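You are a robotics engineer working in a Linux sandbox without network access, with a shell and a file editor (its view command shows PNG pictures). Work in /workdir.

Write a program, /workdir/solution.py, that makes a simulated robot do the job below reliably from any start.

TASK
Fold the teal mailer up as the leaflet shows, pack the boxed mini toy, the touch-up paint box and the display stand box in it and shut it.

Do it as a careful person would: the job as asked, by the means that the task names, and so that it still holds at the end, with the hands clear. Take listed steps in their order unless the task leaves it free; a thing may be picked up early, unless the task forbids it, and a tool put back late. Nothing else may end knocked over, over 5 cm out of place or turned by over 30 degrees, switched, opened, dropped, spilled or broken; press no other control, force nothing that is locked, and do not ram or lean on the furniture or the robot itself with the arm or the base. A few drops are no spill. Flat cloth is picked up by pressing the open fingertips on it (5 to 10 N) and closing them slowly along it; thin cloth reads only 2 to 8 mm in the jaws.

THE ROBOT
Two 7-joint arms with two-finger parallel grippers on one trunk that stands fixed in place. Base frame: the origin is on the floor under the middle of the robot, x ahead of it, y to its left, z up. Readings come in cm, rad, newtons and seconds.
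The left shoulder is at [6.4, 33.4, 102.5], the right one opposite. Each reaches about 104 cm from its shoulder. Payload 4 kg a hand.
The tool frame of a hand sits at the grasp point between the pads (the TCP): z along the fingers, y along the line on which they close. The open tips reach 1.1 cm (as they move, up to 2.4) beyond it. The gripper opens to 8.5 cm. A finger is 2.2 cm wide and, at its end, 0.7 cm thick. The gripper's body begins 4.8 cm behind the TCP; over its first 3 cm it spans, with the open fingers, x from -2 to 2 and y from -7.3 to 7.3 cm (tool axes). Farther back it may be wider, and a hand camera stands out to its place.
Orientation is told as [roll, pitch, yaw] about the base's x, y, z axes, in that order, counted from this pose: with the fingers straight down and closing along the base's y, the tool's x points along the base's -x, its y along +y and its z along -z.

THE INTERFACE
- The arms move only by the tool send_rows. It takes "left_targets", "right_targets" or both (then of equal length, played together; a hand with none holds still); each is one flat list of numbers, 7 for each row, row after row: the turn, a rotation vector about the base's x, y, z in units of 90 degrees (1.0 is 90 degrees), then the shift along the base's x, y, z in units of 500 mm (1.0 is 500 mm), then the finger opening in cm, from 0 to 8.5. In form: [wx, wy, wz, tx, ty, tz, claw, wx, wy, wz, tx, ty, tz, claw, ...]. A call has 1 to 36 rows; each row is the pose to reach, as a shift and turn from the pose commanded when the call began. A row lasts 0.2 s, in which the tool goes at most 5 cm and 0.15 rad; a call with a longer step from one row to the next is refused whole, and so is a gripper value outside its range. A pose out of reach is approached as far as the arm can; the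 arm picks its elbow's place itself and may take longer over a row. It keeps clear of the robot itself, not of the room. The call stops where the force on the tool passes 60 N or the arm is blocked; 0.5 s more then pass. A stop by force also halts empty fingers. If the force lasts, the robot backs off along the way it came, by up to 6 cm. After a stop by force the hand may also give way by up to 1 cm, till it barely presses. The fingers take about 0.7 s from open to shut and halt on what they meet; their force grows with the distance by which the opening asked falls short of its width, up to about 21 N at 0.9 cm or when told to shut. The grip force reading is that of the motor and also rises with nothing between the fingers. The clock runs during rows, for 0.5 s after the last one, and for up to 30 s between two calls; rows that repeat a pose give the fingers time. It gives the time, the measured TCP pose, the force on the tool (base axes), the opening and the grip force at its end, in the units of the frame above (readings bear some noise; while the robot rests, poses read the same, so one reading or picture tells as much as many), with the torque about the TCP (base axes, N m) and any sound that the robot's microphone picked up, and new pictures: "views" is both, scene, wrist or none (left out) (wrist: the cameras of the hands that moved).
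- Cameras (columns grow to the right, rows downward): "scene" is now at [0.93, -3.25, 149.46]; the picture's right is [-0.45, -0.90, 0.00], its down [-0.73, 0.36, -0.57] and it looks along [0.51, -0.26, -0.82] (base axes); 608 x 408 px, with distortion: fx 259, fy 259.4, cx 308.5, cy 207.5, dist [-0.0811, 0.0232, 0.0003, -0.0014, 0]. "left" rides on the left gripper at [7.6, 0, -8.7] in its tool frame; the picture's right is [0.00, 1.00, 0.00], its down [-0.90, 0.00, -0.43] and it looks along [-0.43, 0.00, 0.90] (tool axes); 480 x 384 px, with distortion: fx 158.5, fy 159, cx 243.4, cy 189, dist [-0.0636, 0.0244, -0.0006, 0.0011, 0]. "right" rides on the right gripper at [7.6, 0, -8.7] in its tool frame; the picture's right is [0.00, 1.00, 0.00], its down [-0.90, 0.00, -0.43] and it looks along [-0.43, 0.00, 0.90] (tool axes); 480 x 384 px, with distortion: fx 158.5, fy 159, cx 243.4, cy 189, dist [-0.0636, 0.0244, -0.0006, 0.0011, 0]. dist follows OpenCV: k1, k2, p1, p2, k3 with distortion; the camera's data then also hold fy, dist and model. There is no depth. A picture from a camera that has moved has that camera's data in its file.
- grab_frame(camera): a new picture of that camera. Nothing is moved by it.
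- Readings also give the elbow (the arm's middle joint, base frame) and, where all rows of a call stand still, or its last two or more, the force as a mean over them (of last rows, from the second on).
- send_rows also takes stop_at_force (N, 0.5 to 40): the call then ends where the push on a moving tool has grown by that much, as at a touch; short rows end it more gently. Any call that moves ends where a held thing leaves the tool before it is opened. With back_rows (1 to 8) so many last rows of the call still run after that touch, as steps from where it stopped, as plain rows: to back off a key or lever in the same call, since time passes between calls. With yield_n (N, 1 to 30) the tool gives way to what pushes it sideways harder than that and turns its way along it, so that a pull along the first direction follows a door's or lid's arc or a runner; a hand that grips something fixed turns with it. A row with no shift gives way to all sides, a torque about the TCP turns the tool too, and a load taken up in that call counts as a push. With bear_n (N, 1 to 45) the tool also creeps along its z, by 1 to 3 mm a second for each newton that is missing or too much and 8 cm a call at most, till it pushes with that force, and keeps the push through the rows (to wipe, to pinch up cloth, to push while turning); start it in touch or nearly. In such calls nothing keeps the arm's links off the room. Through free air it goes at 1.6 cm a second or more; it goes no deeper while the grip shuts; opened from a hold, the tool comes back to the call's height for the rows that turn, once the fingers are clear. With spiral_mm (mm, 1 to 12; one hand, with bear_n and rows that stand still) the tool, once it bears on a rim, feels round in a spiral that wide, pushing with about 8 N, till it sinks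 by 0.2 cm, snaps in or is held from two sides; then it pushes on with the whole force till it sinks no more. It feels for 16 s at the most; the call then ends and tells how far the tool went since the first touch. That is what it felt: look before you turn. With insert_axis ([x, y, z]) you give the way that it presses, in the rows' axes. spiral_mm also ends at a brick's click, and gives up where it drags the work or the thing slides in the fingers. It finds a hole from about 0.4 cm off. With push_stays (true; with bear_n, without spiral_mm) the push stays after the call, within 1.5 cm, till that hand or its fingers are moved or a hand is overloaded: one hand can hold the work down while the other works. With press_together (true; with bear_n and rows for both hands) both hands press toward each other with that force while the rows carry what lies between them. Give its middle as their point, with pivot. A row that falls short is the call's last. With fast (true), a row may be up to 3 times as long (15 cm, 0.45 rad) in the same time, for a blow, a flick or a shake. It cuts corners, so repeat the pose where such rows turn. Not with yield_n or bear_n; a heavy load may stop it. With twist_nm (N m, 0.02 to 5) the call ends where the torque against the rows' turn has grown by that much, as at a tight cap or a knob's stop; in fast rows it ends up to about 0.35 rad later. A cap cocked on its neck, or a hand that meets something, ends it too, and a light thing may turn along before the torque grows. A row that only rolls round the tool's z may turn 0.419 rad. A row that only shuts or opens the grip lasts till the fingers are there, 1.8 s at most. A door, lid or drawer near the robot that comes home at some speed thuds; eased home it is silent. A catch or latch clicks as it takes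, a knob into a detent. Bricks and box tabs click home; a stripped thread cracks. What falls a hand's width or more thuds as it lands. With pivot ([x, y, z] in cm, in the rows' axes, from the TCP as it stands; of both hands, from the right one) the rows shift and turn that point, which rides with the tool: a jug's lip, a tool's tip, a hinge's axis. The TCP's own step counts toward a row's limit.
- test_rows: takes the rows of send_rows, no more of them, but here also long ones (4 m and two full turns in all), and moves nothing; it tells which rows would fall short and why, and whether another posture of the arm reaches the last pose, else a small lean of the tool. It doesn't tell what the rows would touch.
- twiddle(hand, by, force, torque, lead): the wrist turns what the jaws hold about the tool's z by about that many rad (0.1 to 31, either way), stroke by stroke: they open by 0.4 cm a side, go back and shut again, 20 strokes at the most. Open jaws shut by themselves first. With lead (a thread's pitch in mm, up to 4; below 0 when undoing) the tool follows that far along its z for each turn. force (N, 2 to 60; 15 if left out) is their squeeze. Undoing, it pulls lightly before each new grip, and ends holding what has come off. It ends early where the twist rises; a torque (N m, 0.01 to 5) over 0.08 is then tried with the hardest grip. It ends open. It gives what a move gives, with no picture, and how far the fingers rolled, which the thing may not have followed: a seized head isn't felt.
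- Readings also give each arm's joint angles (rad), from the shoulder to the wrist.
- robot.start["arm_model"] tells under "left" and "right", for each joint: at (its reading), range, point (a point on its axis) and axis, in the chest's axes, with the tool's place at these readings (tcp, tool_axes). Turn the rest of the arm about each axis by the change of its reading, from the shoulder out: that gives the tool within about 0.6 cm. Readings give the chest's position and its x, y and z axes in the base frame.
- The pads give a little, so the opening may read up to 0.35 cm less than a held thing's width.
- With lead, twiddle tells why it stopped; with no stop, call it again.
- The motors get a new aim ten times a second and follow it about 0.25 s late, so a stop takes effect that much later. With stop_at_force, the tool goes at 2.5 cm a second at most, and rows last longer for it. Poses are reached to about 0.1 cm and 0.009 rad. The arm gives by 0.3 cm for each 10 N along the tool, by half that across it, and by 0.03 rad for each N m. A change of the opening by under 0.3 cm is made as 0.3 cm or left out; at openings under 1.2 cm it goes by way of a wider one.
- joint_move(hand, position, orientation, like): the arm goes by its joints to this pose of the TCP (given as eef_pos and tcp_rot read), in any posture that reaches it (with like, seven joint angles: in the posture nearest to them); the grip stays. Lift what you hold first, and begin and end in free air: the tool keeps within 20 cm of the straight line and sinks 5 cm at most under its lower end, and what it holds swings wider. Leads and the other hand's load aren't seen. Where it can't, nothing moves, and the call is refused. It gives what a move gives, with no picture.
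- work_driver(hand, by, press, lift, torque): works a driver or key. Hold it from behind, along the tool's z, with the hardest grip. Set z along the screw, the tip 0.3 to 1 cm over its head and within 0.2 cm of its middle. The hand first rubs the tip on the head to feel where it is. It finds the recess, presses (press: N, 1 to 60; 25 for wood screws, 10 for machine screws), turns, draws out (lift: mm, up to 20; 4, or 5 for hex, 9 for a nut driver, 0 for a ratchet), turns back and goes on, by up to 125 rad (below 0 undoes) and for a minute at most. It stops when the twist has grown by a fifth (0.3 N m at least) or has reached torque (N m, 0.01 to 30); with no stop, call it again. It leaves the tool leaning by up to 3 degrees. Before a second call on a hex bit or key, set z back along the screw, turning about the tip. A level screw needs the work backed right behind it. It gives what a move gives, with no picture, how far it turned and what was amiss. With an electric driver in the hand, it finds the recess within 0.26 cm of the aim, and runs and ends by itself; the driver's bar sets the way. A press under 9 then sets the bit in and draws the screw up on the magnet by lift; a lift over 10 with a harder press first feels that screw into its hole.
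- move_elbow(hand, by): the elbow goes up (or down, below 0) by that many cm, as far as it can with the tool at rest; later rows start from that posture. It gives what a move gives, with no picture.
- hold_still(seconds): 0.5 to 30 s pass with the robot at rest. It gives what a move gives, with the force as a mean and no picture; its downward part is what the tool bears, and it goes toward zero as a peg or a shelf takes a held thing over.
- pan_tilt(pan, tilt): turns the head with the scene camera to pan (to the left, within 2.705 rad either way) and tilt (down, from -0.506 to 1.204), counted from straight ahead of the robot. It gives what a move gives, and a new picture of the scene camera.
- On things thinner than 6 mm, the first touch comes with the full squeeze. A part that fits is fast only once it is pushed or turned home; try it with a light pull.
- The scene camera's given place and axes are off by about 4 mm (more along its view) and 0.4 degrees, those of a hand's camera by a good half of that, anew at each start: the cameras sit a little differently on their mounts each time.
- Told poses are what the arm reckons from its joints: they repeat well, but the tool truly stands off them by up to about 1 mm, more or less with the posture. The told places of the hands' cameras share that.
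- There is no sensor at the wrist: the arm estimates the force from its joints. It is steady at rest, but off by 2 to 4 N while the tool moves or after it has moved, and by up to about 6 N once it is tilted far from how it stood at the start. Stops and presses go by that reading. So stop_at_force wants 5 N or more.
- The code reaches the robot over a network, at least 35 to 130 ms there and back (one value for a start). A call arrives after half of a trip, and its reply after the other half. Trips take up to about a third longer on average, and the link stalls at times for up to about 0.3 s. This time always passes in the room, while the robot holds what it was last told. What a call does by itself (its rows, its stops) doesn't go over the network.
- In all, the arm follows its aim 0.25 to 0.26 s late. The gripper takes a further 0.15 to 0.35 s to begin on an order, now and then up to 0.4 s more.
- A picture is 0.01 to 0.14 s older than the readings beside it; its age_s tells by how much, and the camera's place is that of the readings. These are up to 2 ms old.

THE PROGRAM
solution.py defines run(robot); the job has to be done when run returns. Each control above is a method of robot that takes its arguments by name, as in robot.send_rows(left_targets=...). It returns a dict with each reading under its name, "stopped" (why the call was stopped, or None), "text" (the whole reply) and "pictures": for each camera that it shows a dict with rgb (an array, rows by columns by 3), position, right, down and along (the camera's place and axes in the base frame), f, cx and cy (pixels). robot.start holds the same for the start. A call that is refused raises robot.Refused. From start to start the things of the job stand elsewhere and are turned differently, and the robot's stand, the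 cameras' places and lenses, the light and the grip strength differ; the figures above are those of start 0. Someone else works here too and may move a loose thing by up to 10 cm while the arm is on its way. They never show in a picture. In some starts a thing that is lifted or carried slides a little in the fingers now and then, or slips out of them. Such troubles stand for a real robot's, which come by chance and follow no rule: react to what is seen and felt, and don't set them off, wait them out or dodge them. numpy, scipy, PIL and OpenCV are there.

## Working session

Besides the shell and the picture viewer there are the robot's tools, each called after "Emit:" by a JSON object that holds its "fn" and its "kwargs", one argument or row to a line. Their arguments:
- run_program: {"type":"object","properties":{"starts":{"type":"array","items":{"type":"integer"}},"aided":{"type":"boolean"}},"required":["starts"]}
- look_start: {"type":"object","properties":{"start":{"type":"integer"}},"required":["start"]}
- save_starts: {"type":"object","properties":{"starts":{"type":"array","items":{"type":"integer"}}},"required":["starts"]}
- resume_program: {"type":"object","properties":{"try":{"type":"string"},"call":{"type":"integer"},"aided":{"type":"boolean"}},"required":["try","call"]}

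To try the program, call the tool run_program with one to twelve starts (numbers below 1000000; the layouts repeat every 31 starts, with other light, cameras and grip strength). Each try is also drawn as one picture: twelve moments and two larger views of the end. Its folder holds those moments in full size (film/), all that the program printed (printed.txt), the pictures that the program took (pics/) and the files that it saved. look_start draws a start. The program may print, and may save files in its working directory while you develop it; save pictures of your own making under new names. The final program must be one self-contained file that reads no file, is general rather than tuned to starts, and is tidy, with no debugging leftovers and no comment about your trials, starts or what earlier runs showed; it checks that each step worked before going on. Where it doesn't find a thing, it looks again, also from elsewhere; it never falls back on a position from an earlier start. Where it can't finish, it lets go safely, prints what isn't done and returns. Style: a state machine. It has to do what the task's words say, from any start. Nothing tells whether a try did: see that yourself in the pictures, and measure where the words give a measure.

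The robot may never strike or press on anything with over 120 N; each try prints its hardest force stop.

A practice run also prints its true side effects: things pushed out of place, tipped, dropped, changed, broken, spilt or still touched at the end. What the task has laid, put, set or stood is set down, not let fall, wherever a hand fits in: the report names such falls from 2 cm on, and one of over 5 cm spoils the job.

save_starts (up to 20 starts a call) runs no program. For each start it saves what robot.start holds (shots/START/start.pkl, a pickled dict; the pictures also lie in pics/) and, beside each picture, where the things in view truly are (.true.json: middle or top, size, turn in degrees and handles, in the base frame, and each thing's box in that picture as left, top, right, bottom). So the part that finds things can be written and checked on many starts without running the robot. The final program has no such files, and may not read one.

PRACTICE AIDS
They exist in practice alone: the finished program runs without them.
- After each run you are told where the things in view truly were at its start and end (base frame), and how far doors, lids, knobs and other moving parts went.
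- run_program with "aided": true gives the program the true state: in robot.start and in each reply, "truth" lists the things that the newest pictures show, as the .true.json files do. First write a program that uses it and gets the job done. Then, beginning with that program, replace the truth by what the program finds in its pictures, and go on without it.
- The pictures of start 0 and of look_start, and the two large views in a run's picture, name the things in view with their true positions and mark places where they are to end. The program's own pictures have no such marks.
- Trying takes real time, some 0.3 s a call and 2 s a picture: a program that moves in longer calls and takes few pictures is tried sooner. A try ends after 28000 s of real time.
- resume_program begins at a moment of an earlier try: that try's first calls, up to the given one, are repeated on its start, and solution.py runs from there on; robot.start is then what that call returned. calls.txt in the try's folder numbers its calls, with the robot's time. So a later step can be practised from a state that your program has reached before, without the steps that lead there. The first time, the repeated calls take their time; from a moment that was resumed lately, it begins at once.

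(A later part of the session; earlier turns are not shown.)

View /workdir/tmp/a.png

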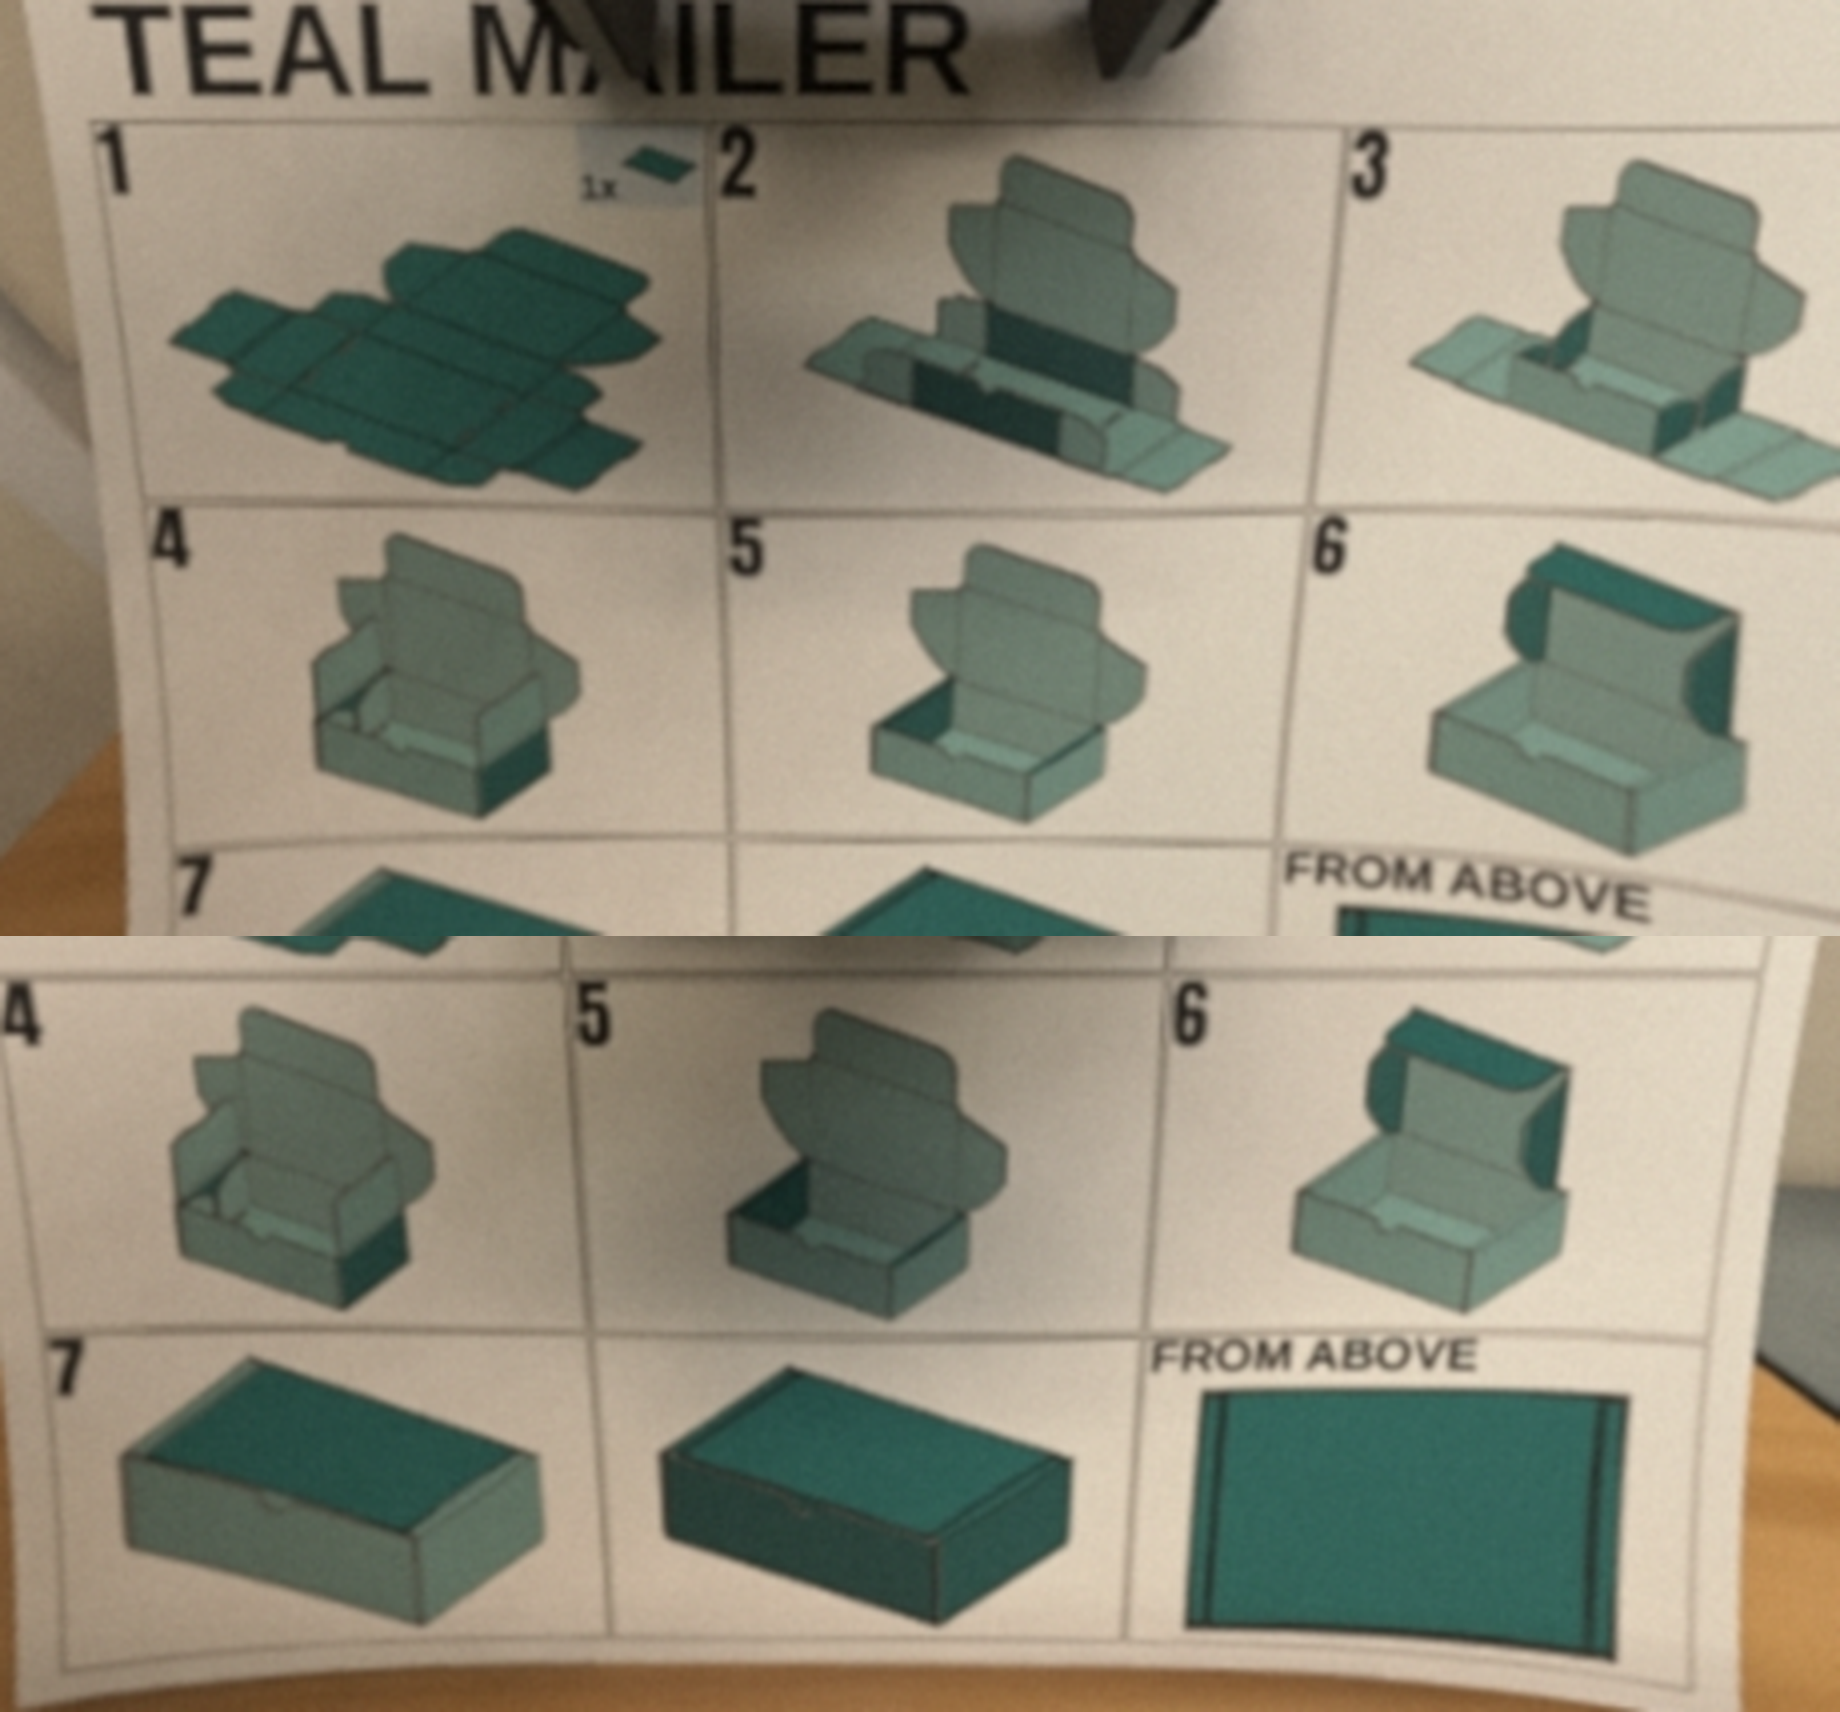

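View /workdir/tmp/b.png

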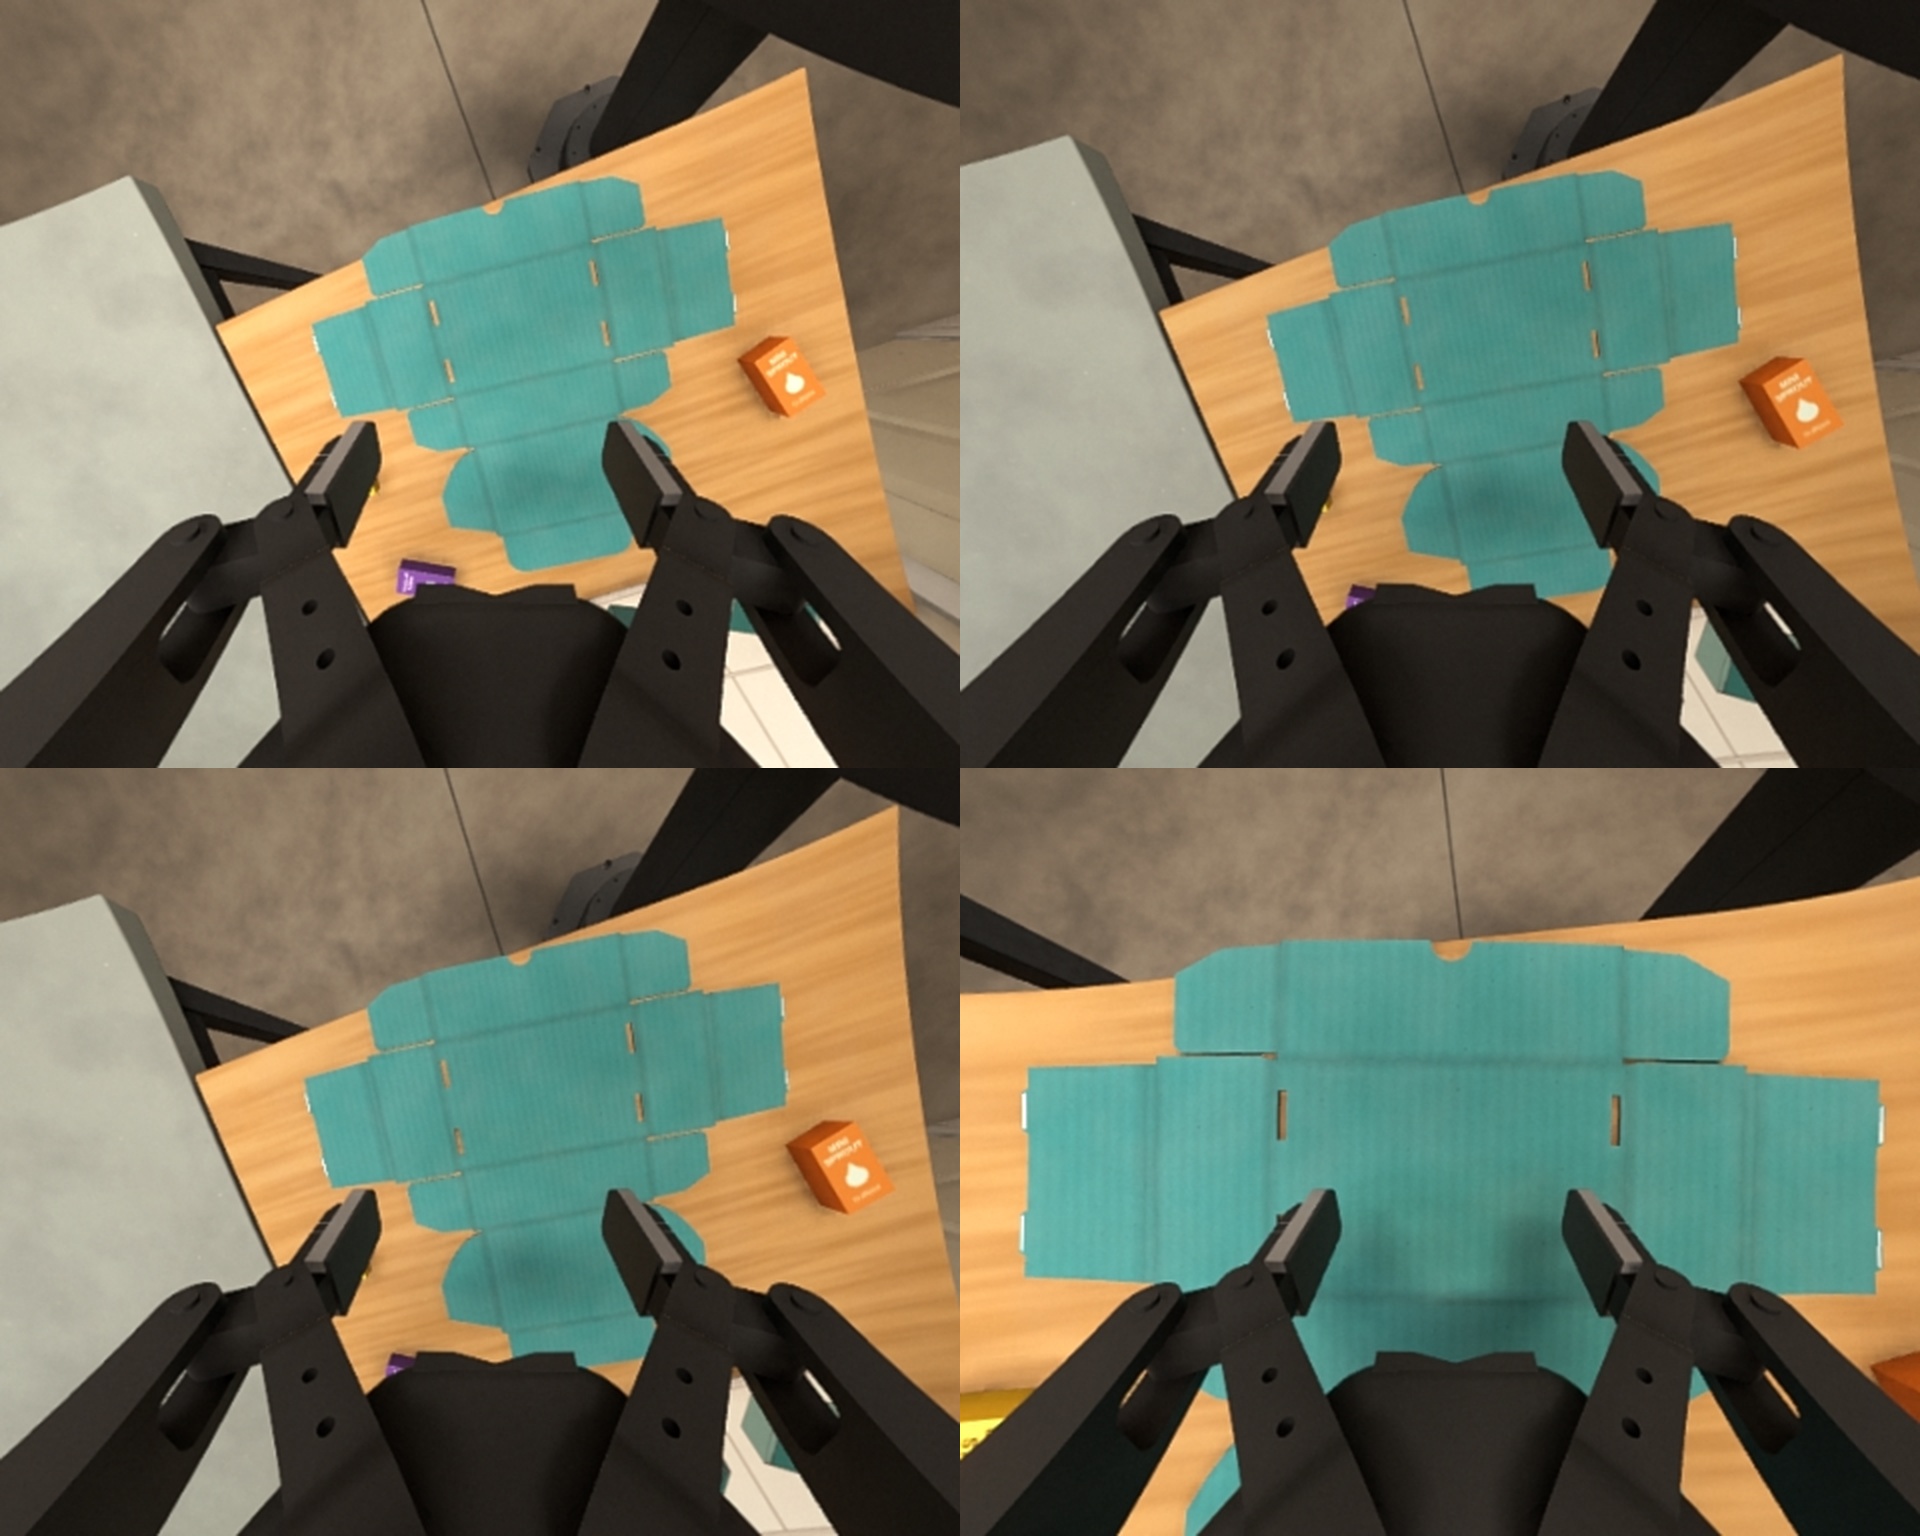

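View /workdir/runs/004_start3/film.png

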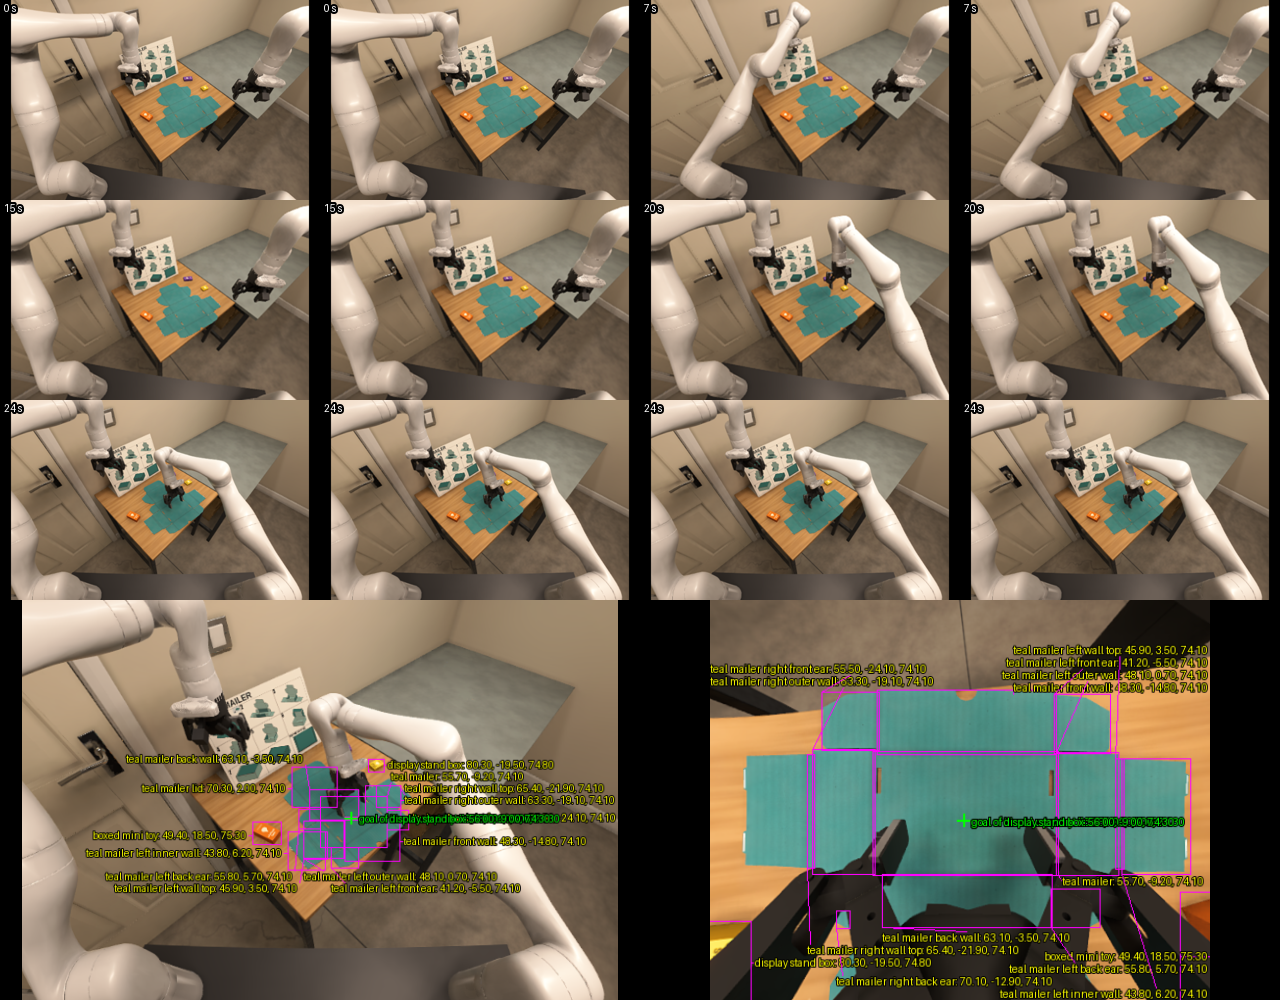

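```bash
cd /workdir; cat > dev.py <<'EOF'
import numpy as np, cv2, json, glob, pickle
from PIL import Image
def load(f):
    d=json.load(open(f.replace('.png','.json')));d['rgb']=np.array(Image.open(f).convert('RGB'))
    for k in ['position','right','down','along','dist']: d[k]=np.array(d[k],float)
    return d
def project(p,P):
    P=np.asarray(P,float)-p['position'];z=P@p['along'];z=np.where(z<1e-3,1e-3,z)
    x=P@p['right']/z;y=P@p['down']/z;k1,k2,p1,p2,k3=p['dist'];r=x*x+y*y
    g=1+k1*r+k2*r*r+k3*r**3
    return np.stack([p['f']*(x*g+2*p1*x*y+p2*(r+2*x*x))+p['cx'],p['fy']*(y*g+p1*(r+2*y*y)+2*p2*x*y)+p['cy']],-1)
def ortho(p,c,yaw,xr,yr,z,s):
    a=np.radians(yaw);X=np.array([np.cos(a),np.sin(a),0]);Y=np.array([-np.sin(a),np.cos(a),0])
    xs=np.arange(xr[0],xr[1],1/s);ys=np.arange(yr[1],yr[0],-1/s)
    P=np.array([c[0],c[1],z])+xs[None,:,None]*X+ys[:,None,None]*Y
    uv=project(p,P).astype(np.float32)
    return cv2.remap(p['rgb'],uv[...,0],uv[...,1],cv2.INTER_CUBIC)
def grid(im,xr,yr,s,step=2):
    im=im.copy()
    for x in range(int(xr[0]),int(xr[1])):
        if x%step==0:
            u=int(round((x-xr[0])*s));im[::4,u]=(255,0,0);cv2.putText(im,str(x),(u+2,12),0,.4,(255,255,0))
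    for y in range(int(yr[0])+1,int(yr[1])):
        if y%step==0:
            v=int(round((yr[1]-y)*s));im[v,::4]=(255,0,0);cv2.putText(im,str(y),(2,v-2),0,.4,(255,255,0))
    return im
def sheet(fs,out,cols=3,scale=1):
    ims=[Image.open(f).convert('RGB') if isinstance(f,str) else Image.fromarray(f) for f in fs]
    ims=[i.resize((int(i.width*scale),int(i.height*scale)),Image.LANCZOS) for i in ims]
    w=max(i.width for i in ims);h=max(i.height for i in ims)
    W=Image.new('RGB',(w*cols,h*((len(ims)+cols-1)//cols)))
    from PIL import ImageDraw
    for k,i in enumerate(ims):
        if isinstance(fs[k],str): ImageDraw.Draw(i).text((3,3),fs[k].split('/')[-1],fill=(255,255,0))
        W.paste(i,(w*(k%cols),h*(k//cols)))
    W.save(out)
EOF
python3 -c "
from dev import *
p=load('runs/004_start3/pics/016_right.png');q=load('runs/004_start3/pics/011_right.png')
xr=(-25,25)
a=grid(ortho(p,(55.7,-9.2),-52.3,xr,(-14,8),74.28,30),xr,(-14,8),30)
b=grid(ortho(q,(55.7,-9.2),-52.3,xr,(4,32),74.28,30),xr,(4,32),30)
Image.fromarray(np.vstack([b,a])).save('tmp/a.png')
"
```

```text
(no output)
```

View /workdir/tmp/a.png

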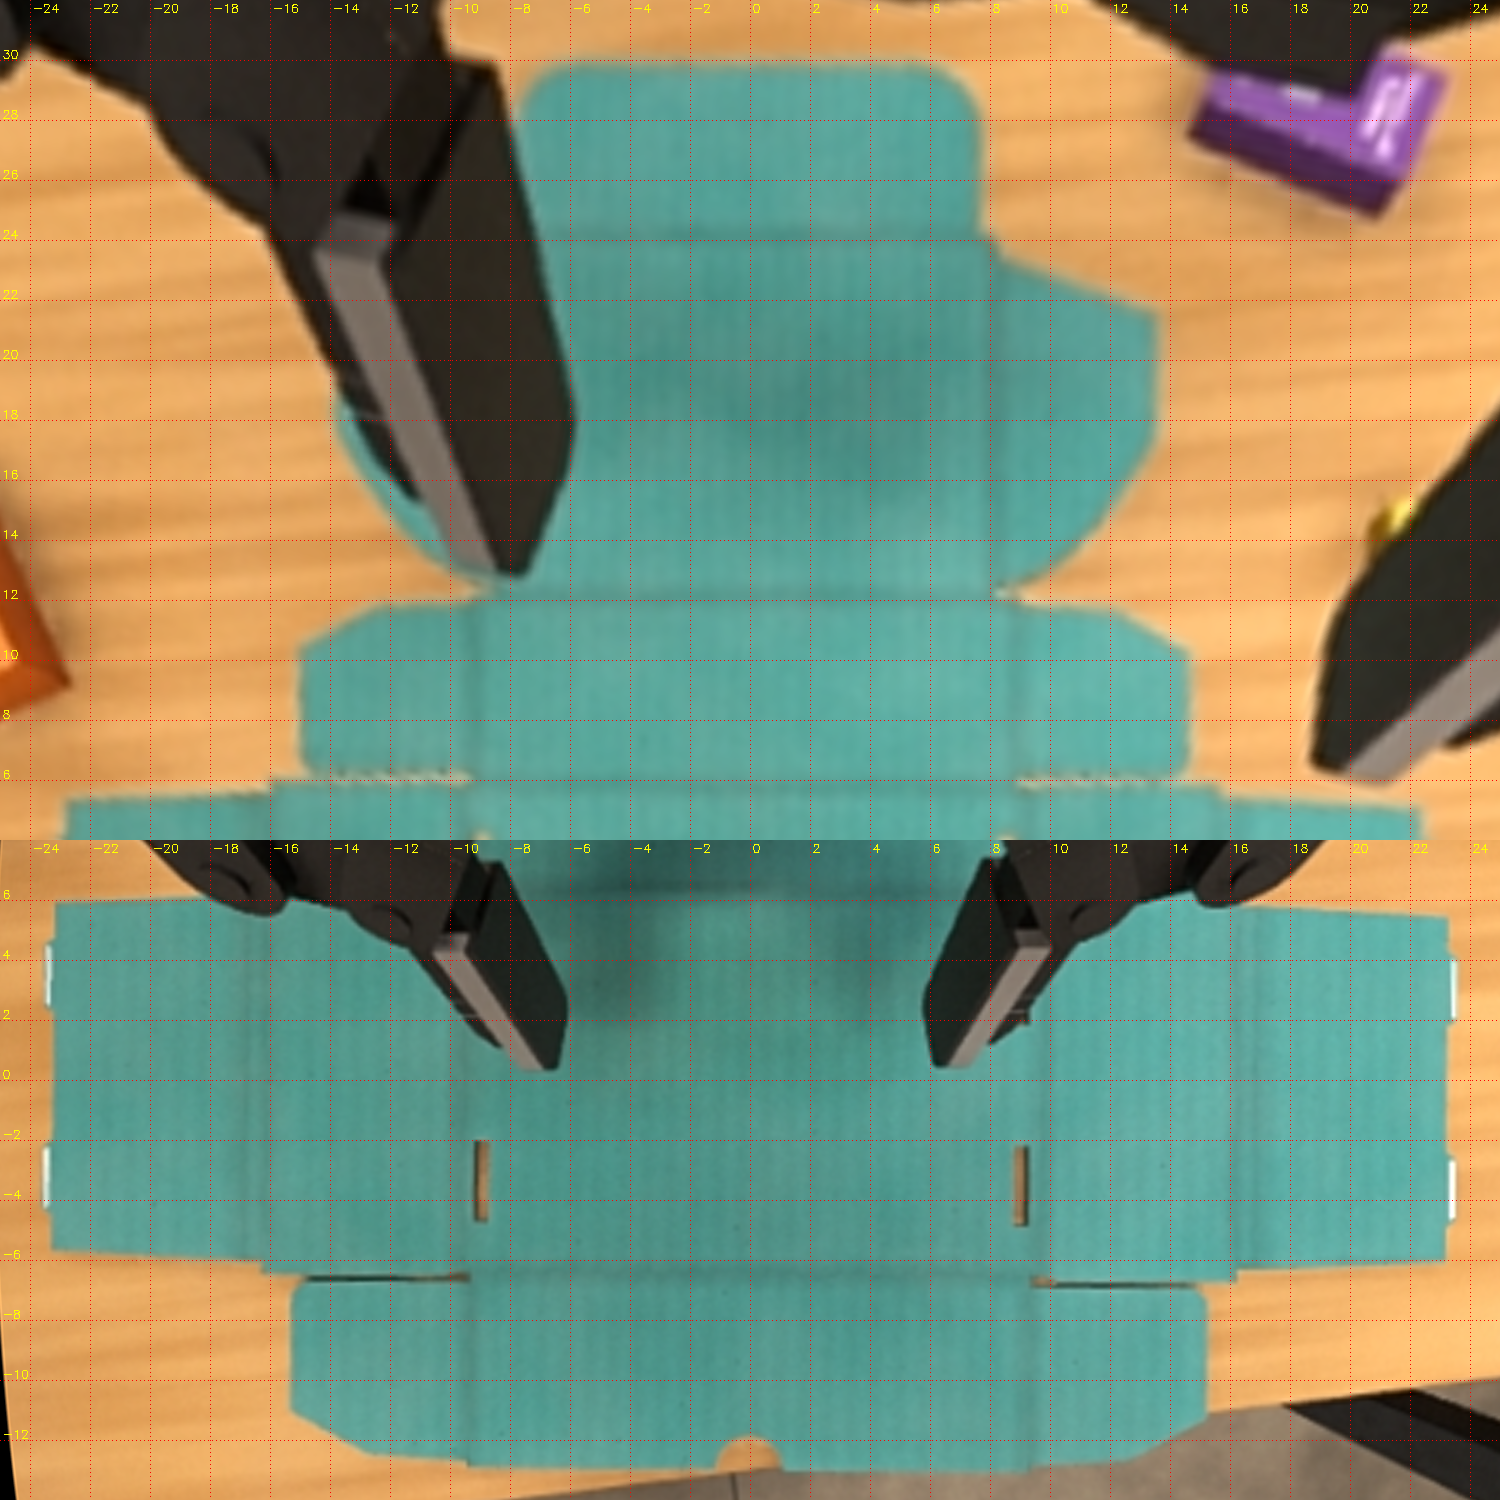

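```bash
cd /workdir; cat > lib0.py <<'EOF'
import numpy as np, cv2, pickle
from scipy.spatial.transform import Rotation as Rot
R0=np.diag([-1.,1,-1])
A=lambda *a: np.array(a if len(a)>1 else a[0],float)
def rot(rpy): return Rot.from_euler('xyz',rpy).as_matrix()@R0
def rpy(R): return Rot.from_matrix(R@R0).as_euler('xyz')
def unit(v): v=A(v);return v/np.linalg.norm(v)
def Rz(d): return Rot.from_euler('z',d,degrees=True).as_matrix()
def Rx(d): return Rot.from_euler('x',d,degrees=True).as_matrix()
def Ry(d): return Rot.from_euler('y',d,degrees=True).as_matrix()
def tool(z,x):
    z=unit(z);x=A(x);x=unit(x-z*(x@z));return np.array([x,np.cross(z,x),z]).T
def tip(w): return 1.1+np.sqrt(5.715**2-(w/2-.51)**2)-4.315
H=('left','right')
class Bot:
    def __init__(s,robot):
        s.r=robot;s.s=robot.start;s.cmd={};s.T={}
        for h in H: s.sync(h)
        s.claw={h:min(8.5,s.s[h+'_gripper_width']) for h in H}
        s.note(s.s)
    def note(s,r):
        s.s=r
        tr=r.get('truth') or []
        if isinstance(tr,dict): tr=tr['things']
        s.fresh=[t['name'] for t in tr]
        for t in tr: s.T[t['name']]=t
    def sync(s,h): s.cmd[h]=(A(s.s[h+'_eef_pos']),rot(s.s[h+'_tcp_rot']))
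    def frame(s,c=None,yaw=None):
        if c is None: m=s.T['teal mailer'];c=m['centre'];yaw=m['yaw']
        s.o=A(c[0],c[1],74.);s.F=Rz(yaw)
    def at(s,h): return s.F.T@(A(s.s[h+'_eef_pos'])-s.o)
    def path(s,h,wps,v,w):
        p,R=s.cmd[h];c=s.claw[h];out=[]
        for q,Q,cl in wps:
            Q=s.F@Q; cl=c if cl is None else cl
            q=s.o+s.F@A(q)-Q[:,2]*tip(cl)
            rv=Rot.from_matrix(Q@R.T).as_rotvec()
            out.append((p,R,c,q,rv,cl,int(max(np.linalg.norm(q-p)/v,np.linalg.norm(rv)/w,abs(cl-c)/2))+1))
            p,R,c=q,Q,cl
        return out
    def go(s,left=None,right=None,v=4.,w=.13,views=None,tag=None,**kw):
        P={h:s.path(h,x,v,w) for h,x in zip(H,(left,right)) if x}
        rows={h:[] for h in P}
        for k in range(max(len(x) for x in P.values())):
            n=max(x[k][6] for x in P.values() if k<len(x))
            for h,x in P.items():
                if k>=len(x): rows[h]+=[rows[h][-1]]*n;continue
                p,R,c,q,rv,cl,_=x[k]
                for i in range(1,n+1): rows[h].append((p+(q-p)*i/n,Rot.from_rotvec(rv*i/n).as_matrix()@R,c+(cl-c)*i/n))
        N=len(next(iter(rows.values())))
        for i in range(0,N,36):
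            a=dict(kw)
            for h in rows:
                p,R=s.cmd[h];f=[]
                for q,Q,c in rows[h][i:i+36]: f+=list(Rot.from_matrix(Q@R.T).as_rotvec()/(np.pi/2))+list((q-p)/50)+[c]
                a[h+'_targets']=[float(x) for x in f]
            if views and i+36>=N: a['views']=views
            r=s.r.send_rows(**a);s.note(r)
            bad=[l for l in r['text'].split('\n') if 'short' in l or 'reach' in l or 'sound' in l or 'click' in l]
            for h in rows:
                q,Q,c=rows[h][min(i+36,N)-1];s.cmd[h]=(q,Q);s.claw[h]=c
                if r['stopped'] or any(h in l and 'reach' in l for l in bad): s.sync(h)
            if bad: print('   !!',bad)
            if r['stopped']: print('   stopped',r['stopped']);break
        if tag: s.show(tag)
        return r
    def show(s,tag):
        r=s.s;o=f"[{r['time_s']}] {tag}: "
        for h in H:
            R=s.F.T@rot(r[h+'_tcp_rot']);w=r[h+'_gripper_width']
            o+=f"{h[0]} tip{(s.at(h)+R[:,2]*tip(w)).round(2)} F{(s.F.T@A(r[h+'_contact_force'])).round(1)} w{w} "
        print(o)
        ab=lambda n:''.join(x[0] for x in n.split()[2:]).upper() if 'lid'!=n.split()[-1] else 'LID'
        o=' '.join(f"{ab(n)}={s.T[n]['now']:.0f}" for n in sorted(s.fresh) if 'now' in s.T[n] and abs(s.T[n]['now'])>.4)
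        if 'teal mailer' in s.fresh:
            m=s.T['teal mailer'];o+=f" | M{(s.F.T@(A(m['centre'])-s.o)).round(1)} yaw{m['yaw']} t{m['tilt']}"
        print('      ',o)
EOF
cat > exp.py <<'EOF'
def run(robot):
    b=Bot(robot);b.frame((55.7,-9.2),-52.3)
    print(type(robot.start['truth']))
    L=tool((.35,0,-1),(-1,0,0));Rr=tool((0,0,-1),(0,-1,0))
    b.go(left=[((0,2,12),L,0),((0,2,1.5),L,0)],right=[((23.6,0,12),Rr,0),((24.5,0,1.5),Rr,0)],tag='above')
    b.go(right=[((24.5,0,-1),Rr,0)],v=.2,stop_at_force=5,tag='table')
    print(b.s['text'])
    for z in [.5,.2,.1,0,-.1,-.2,-.4,.5]:
        b.go(right=[((24.5,0,z),Rr,0)]*4,tag=f'z={z}')
    b.go(left=[((0,2,-1),L,0)],v=.2,stop_at_force=12,tag='hold',views='both')
    b.go(right=[((24.5,0,.08),Rr,0)])
    for x in [23.5,23.3,23.2,23.1,23.0]:
        b.go(right=[((x,0,.08),Rr,0)]*3,v=.3,tag=f'x={x}')
    for a in [3,6,10,20,30,45]:
        c,s_=np.cos(np.radians(a)),np.sin(np.radians(a))
        b.go(right=[((9.3+13.25*c+.45,0,.08+13.25*s_),Rr,0)],v=.3,tag=f'a={a}',views='scene' if a in(10,45) else None)
    b.go(right=[((26,0,12),Rr,0)],tag='rel',views='both')
EOF
cat lib0.py exp.py > solution.py
```

```text
(no output)
```

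Emit:
{"fn": "run_program", "kwargs": {
  "starts": [3],
  "aided": true
}}

```text
start 3: the program crashed; ended at 8 s after 4 calls; force stops 0; side effects: none; picture: runs/005_start3/film.png
truly, at the start (base frame, cm): teal mailer middle [55.7, -9.2, 74.1], turned -52.0 degrees; boxed mini toy middle [49.4, 18.5, 75.3], turned 152.0 degrees; teal mailer inside top [56.0, -9.0, 74.3], turned -52.0 degrees; touch-up paint box middle [89.2, -6.7, 74.9], turned -165.0 degrees; display stand box middle [80.3, -19.5, 74.8], turned 36.0 degrees; teal mailer left lid wing middle [64.0, 10.5, 74.1], turned to 0.0 degrees (shut 90.0, open 0.0); teal mailer left back ear middle [55.8, 5.7, 74.1], turned to 0.0 degrees (shut 90.0, open 0.0); teal mailer left inner wall middle [43.8, 6.2, 74.1], turned to 0.0 degrees (shut 90.0, open 0.0); teal mailer left wall top middle [45.9, 3.5, 74.1], turned to 0.0 degrees (shut 90.0, open 0.0); teal mailer right front ear middle [55.5, -24.1, 74.1], turned to -0.0 degrees (shut 90.0, open 0.0); teal mailer left outer wall middle [48.1, 0.7, 74.1], turned to 0.0 degrees (shut 90.0, open 0.0); teal mailer front wall middle [48.3, -14.8, 74.1], turned to 0.0 degrees (shut 90.0, open 0.0); mailer leaflet middle [86.0, 21.5, 88.2], turned -45.0 degrees; teal mailer lid middle [70.3, 2.0, 74.1], turned to -0.0 degrees (shut 90.0, open 0.0); teal mailer back wall middle [63.1, -3.5, 74.1], turned to -0.0 degrees (shut 90.0, open 0.0); teal mailer right outer wall middle [63.3, -19.1, 74.1], turned to 0.0 degrees (shut 90.0, open 0.0)
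truly, at the end (base frame, cm): teal mailer middle [55.7, -9.2, 74.1], turned -52.0 degrees; boxed mini toy middle [49.4, 18.5, 75.3], turned 152.0 degrees; teal mailer inside top [56.0, -9.0, 74.3], turned -52.0 degrees; display stand box middle [80.3, -19.5, 74.8], turned 36.0 degrees; teal mailer right inner wall middle [67.5, -24.6, 74.1], turned to 0.0 degrees (shut 90.0, open 0.0); teal mailer right wall top middle [65.4, -21.9, 74.1], turned to 0.0 degrees (shut 90.0, open 0.0); teal mailer right outer wall middle [63.3, -19.1, 74.1], turned to 0.0 degrees (shut 90.0, open 0.0); teal mailer back wall middle [63.1, -3.5, 74.1], turned to -0.0 degrees (shut 90.0, open 0.0); teal mailer front wall middle [48.3, -14.8, 74.1], turned to 0.0 degrees (shut 90.0, open 0.0); teal mailer right front ear middle [55.5, -24.1, 74.1], turned to -0.0 degrees (shut 90.0, open 0.0); teal mailer left outer wall middle [48.1, 0.7, 74.1], turned to 0.0 degrees (shut 90.0, open 0.0); teal mailer left back ear middle [55.8, 5.7, 74.1], turned to 0.0 degrees (shut 90.0, open 0.0); teal mailer right back ear middle [70.1, -12.9, 74.1], turned to 0.0 degrees (shut 90.0, open 0.0); teal mailer left wall top middle [45.9, 3.5, 74.1], turned to 0.0 degrees (shut 90.0, open 0.0); teal mailer left front ear middle [41.2, -5.5, 74.1], turned to -0.0 degrees (shut 90.0, open 0.0); teal mailer lid middle [70.3, 2.0, 74.1], turned to -0.0 degrees (shut 90.0, open 0.0)
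truly, parts that move: teal mailer left lid wing turns from 90 (shut) to 0 (open) degrees: 0 at the start, 0 to 0 on the way, 0 at the end; teal mailer left back ear turns from 90 (shut) to 0 (open) degrees: 0 at the start, 0 to 0 on the way, 0 at the end; teal mailer left inner wall turns from 90 (shut) to 0 (open) degrees: 0 at the start, 0 to 0 on the way, 0 at the end; teal mailer left wall top turns from 90 (shut) to 0 (open) degrees: 0 at the start, 0 to 0 on the way, 0 at the end; teal mailer right front ear turns from 90 (shut) to 0 (open) degrees: -0 at the start, -0 to -0 on the way, -0 at the end; teal mailer left outer wall turns from 90 (shut) to 0 (open) degrees: 0 at the start, 0 to 0 on the way, 0 at the end; teal mailer front wall turns from 90 (shut) to 0 (open) degrees: 0 at the start, 0 to 0 on the way, 0 at the end; teal mailer lid turns from 90 (shut) to 0 (open) degrees: -0 at the start, -0 to -0 on the way, -0 at the end
<class 'list'>
   !! ['right hand out of reach, approached as far as the arm can: row 8 (row 8: joint 7 at its end (1 is at the shoulder); short by 2.5 cm and 0.052 rad)']
[3.4] above: l tip[-1.000e-02  1.970e+00  1.203e+01] F[-2.  -1.   0.9] w0.0 r tip[22.47 -1.76 13.33] F[-0.2  0.7  0.5] w0.0 
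        | M[0.  0.  0.1] yaw-52.0 t0
   !! ['right hand out of reach, approached as far as the arm can: row 16 (row 16: joint 7 at its end (1 is at the shoulder); short by 0.3 cm and 0.017 rad)']
   !! ['right hand out of reach, approached as far as the arm can: row 1 (row 1: joint 7 at its end (1 is at the shoulder); short by 3.6 cm and 0.035 rad)']
Traceback (most recent call last):
  File "solution.py", line 83, in run
    b.go(right=[((24.5,0,-1),Rr,0)],v=.2,stop_at_force=5,tag='table')
    ~~~~^^^^^^^^^^^^^^^^^^^^^^^^^^^^^^^^^^^^^^^^^^^^^^^^^^^^^^^^^^^^^
  File "solution.py", line 58, in go
    r=s.r.send_rows(**a);s.note(r)
Refused: row 1 steps farther than a row can; nothing moved
```

```bash
cd /workdir; python3 - <<'EOF'
import re
s=open('lib0.py').read()
s=s.replace("H=('left','right')","""H=('left','right')
def expm(a,t):
    K=np.array([[0,-a[2],a[1]],[a[2],0,-a[0]],[-a[1],a[0],0]]);return np.eye(3)+np.sin(t)*K+(1-np.cos(t))*K@K
class Arm:
    def __init__(s,st,h):
        m=st['arm_model'][h];s.q0=A(m['at']);s.lim=A(m['range'])[:,1];s.lo=A(m['range'])[:,0]
        c=A(st['chest position']);s.pt=A(m['point'])+c;s.ax=A(m['axis']);s.ax/=np.linalg.norm(s.ax,axis=1)[:,None]
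        s.tcp=A(m['tcp'])+c;s.R=rot(st[h+'_tcp_rot'])
    def fk(s,q):
        R=np.eye(3);t=np.zeros(3);P=[];Z=[]
        for i in range(7):
            P.append(R@s.pt[i]+t);Z.append(R@s.ax[i])
            E=expm(s.ax[i],q[i]-s.q0[i]);t=t+R@(s.pt[i]-E@s.pt[i]);R=R@E
        return R@s.tcp+t,R@s.R,A(P),A(Z)
    def ik(s,p,R,q,n=60):
        q=A(q)
        for _ in range(n):
            x,Q,P,Z=s.fk(q);e=np.r_[(p-x)/30,Rot.from_matrix(R@Q.T).as_rotvec()]
            if np.abs(e).max()<3e-4:break
            J=np.vstack([np.cross(Z,x-P).T/30,Z.T])
            d=J.T@np.linalg.solve(J@J.T+2e-3*np.eye(6),e);q=q+d/max(1,np.abs(d).max()/.4)
            q[[0,2,4,6]]=(q[[0,2,4,6]]+np.pi)%(2*np.pi)-np.pi
            q[[1,3,5]]=np.clip(q[[1,3,5]],s.lo[[1,3,5]],s.lim[[1,3,5]])
        return q,np.abs(e).max()
""")
s=s.replace("        s.note(s.s)\n","        s.note(s.s)\n        s.arm={h:Arm(s.s,h) for h in H} if 'arm_model' in s.s else None\n")
s=s.replace("            if bad: print('   !!',bad)\n","            if bad: print('   !!',bad)\n            if any('reach' in l for l in bad): break\n")
s+='''    def jm(s,h,q,Q,like=None):
        Q=s.F@Q;p=s.o+s.F@A(q)-Q[:,2]*tip(s.claw[h])
        a=dict(hand=h,position=[float(x) for x in p],orientation=[float(x) for x in rpy(Q)])
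        if like is not None or s.arm:
            j,e=s.arm[h].ik(p,Q,s.s[h+'_joint angles']) if like is None else (like,0)
            a['like']=[float(x) for x in np.clip(j,-3.05,3.05)]
        r=s.r.joint_move(**a);s.note(r);s.cmd[h]=(p,Q);print('   jm',h,r[h+'_joint angles'],r['stopped'])
        if np.linalg.norm(A(r[h+'_eef_pos'])-p)>.3: print('   jm off');s.sync(h)
'''
s="import numpy as np\nnp.set_printoptions(suppress=True,linewidth=200)\n"+s
open('lib0.py','w').write(s)
s=open('exp.py').read()
s=s.replace("Rr=tool((0,0,-1),(0,-1,0))","Rr=tool((0,0,-1),(0,1,0));b.jm('right',(23,0,20),Rr)")
open('exp.py','w').write(s)
EOF
cat lib0.py exp.py > solution.py
```

```text
(no output)
```

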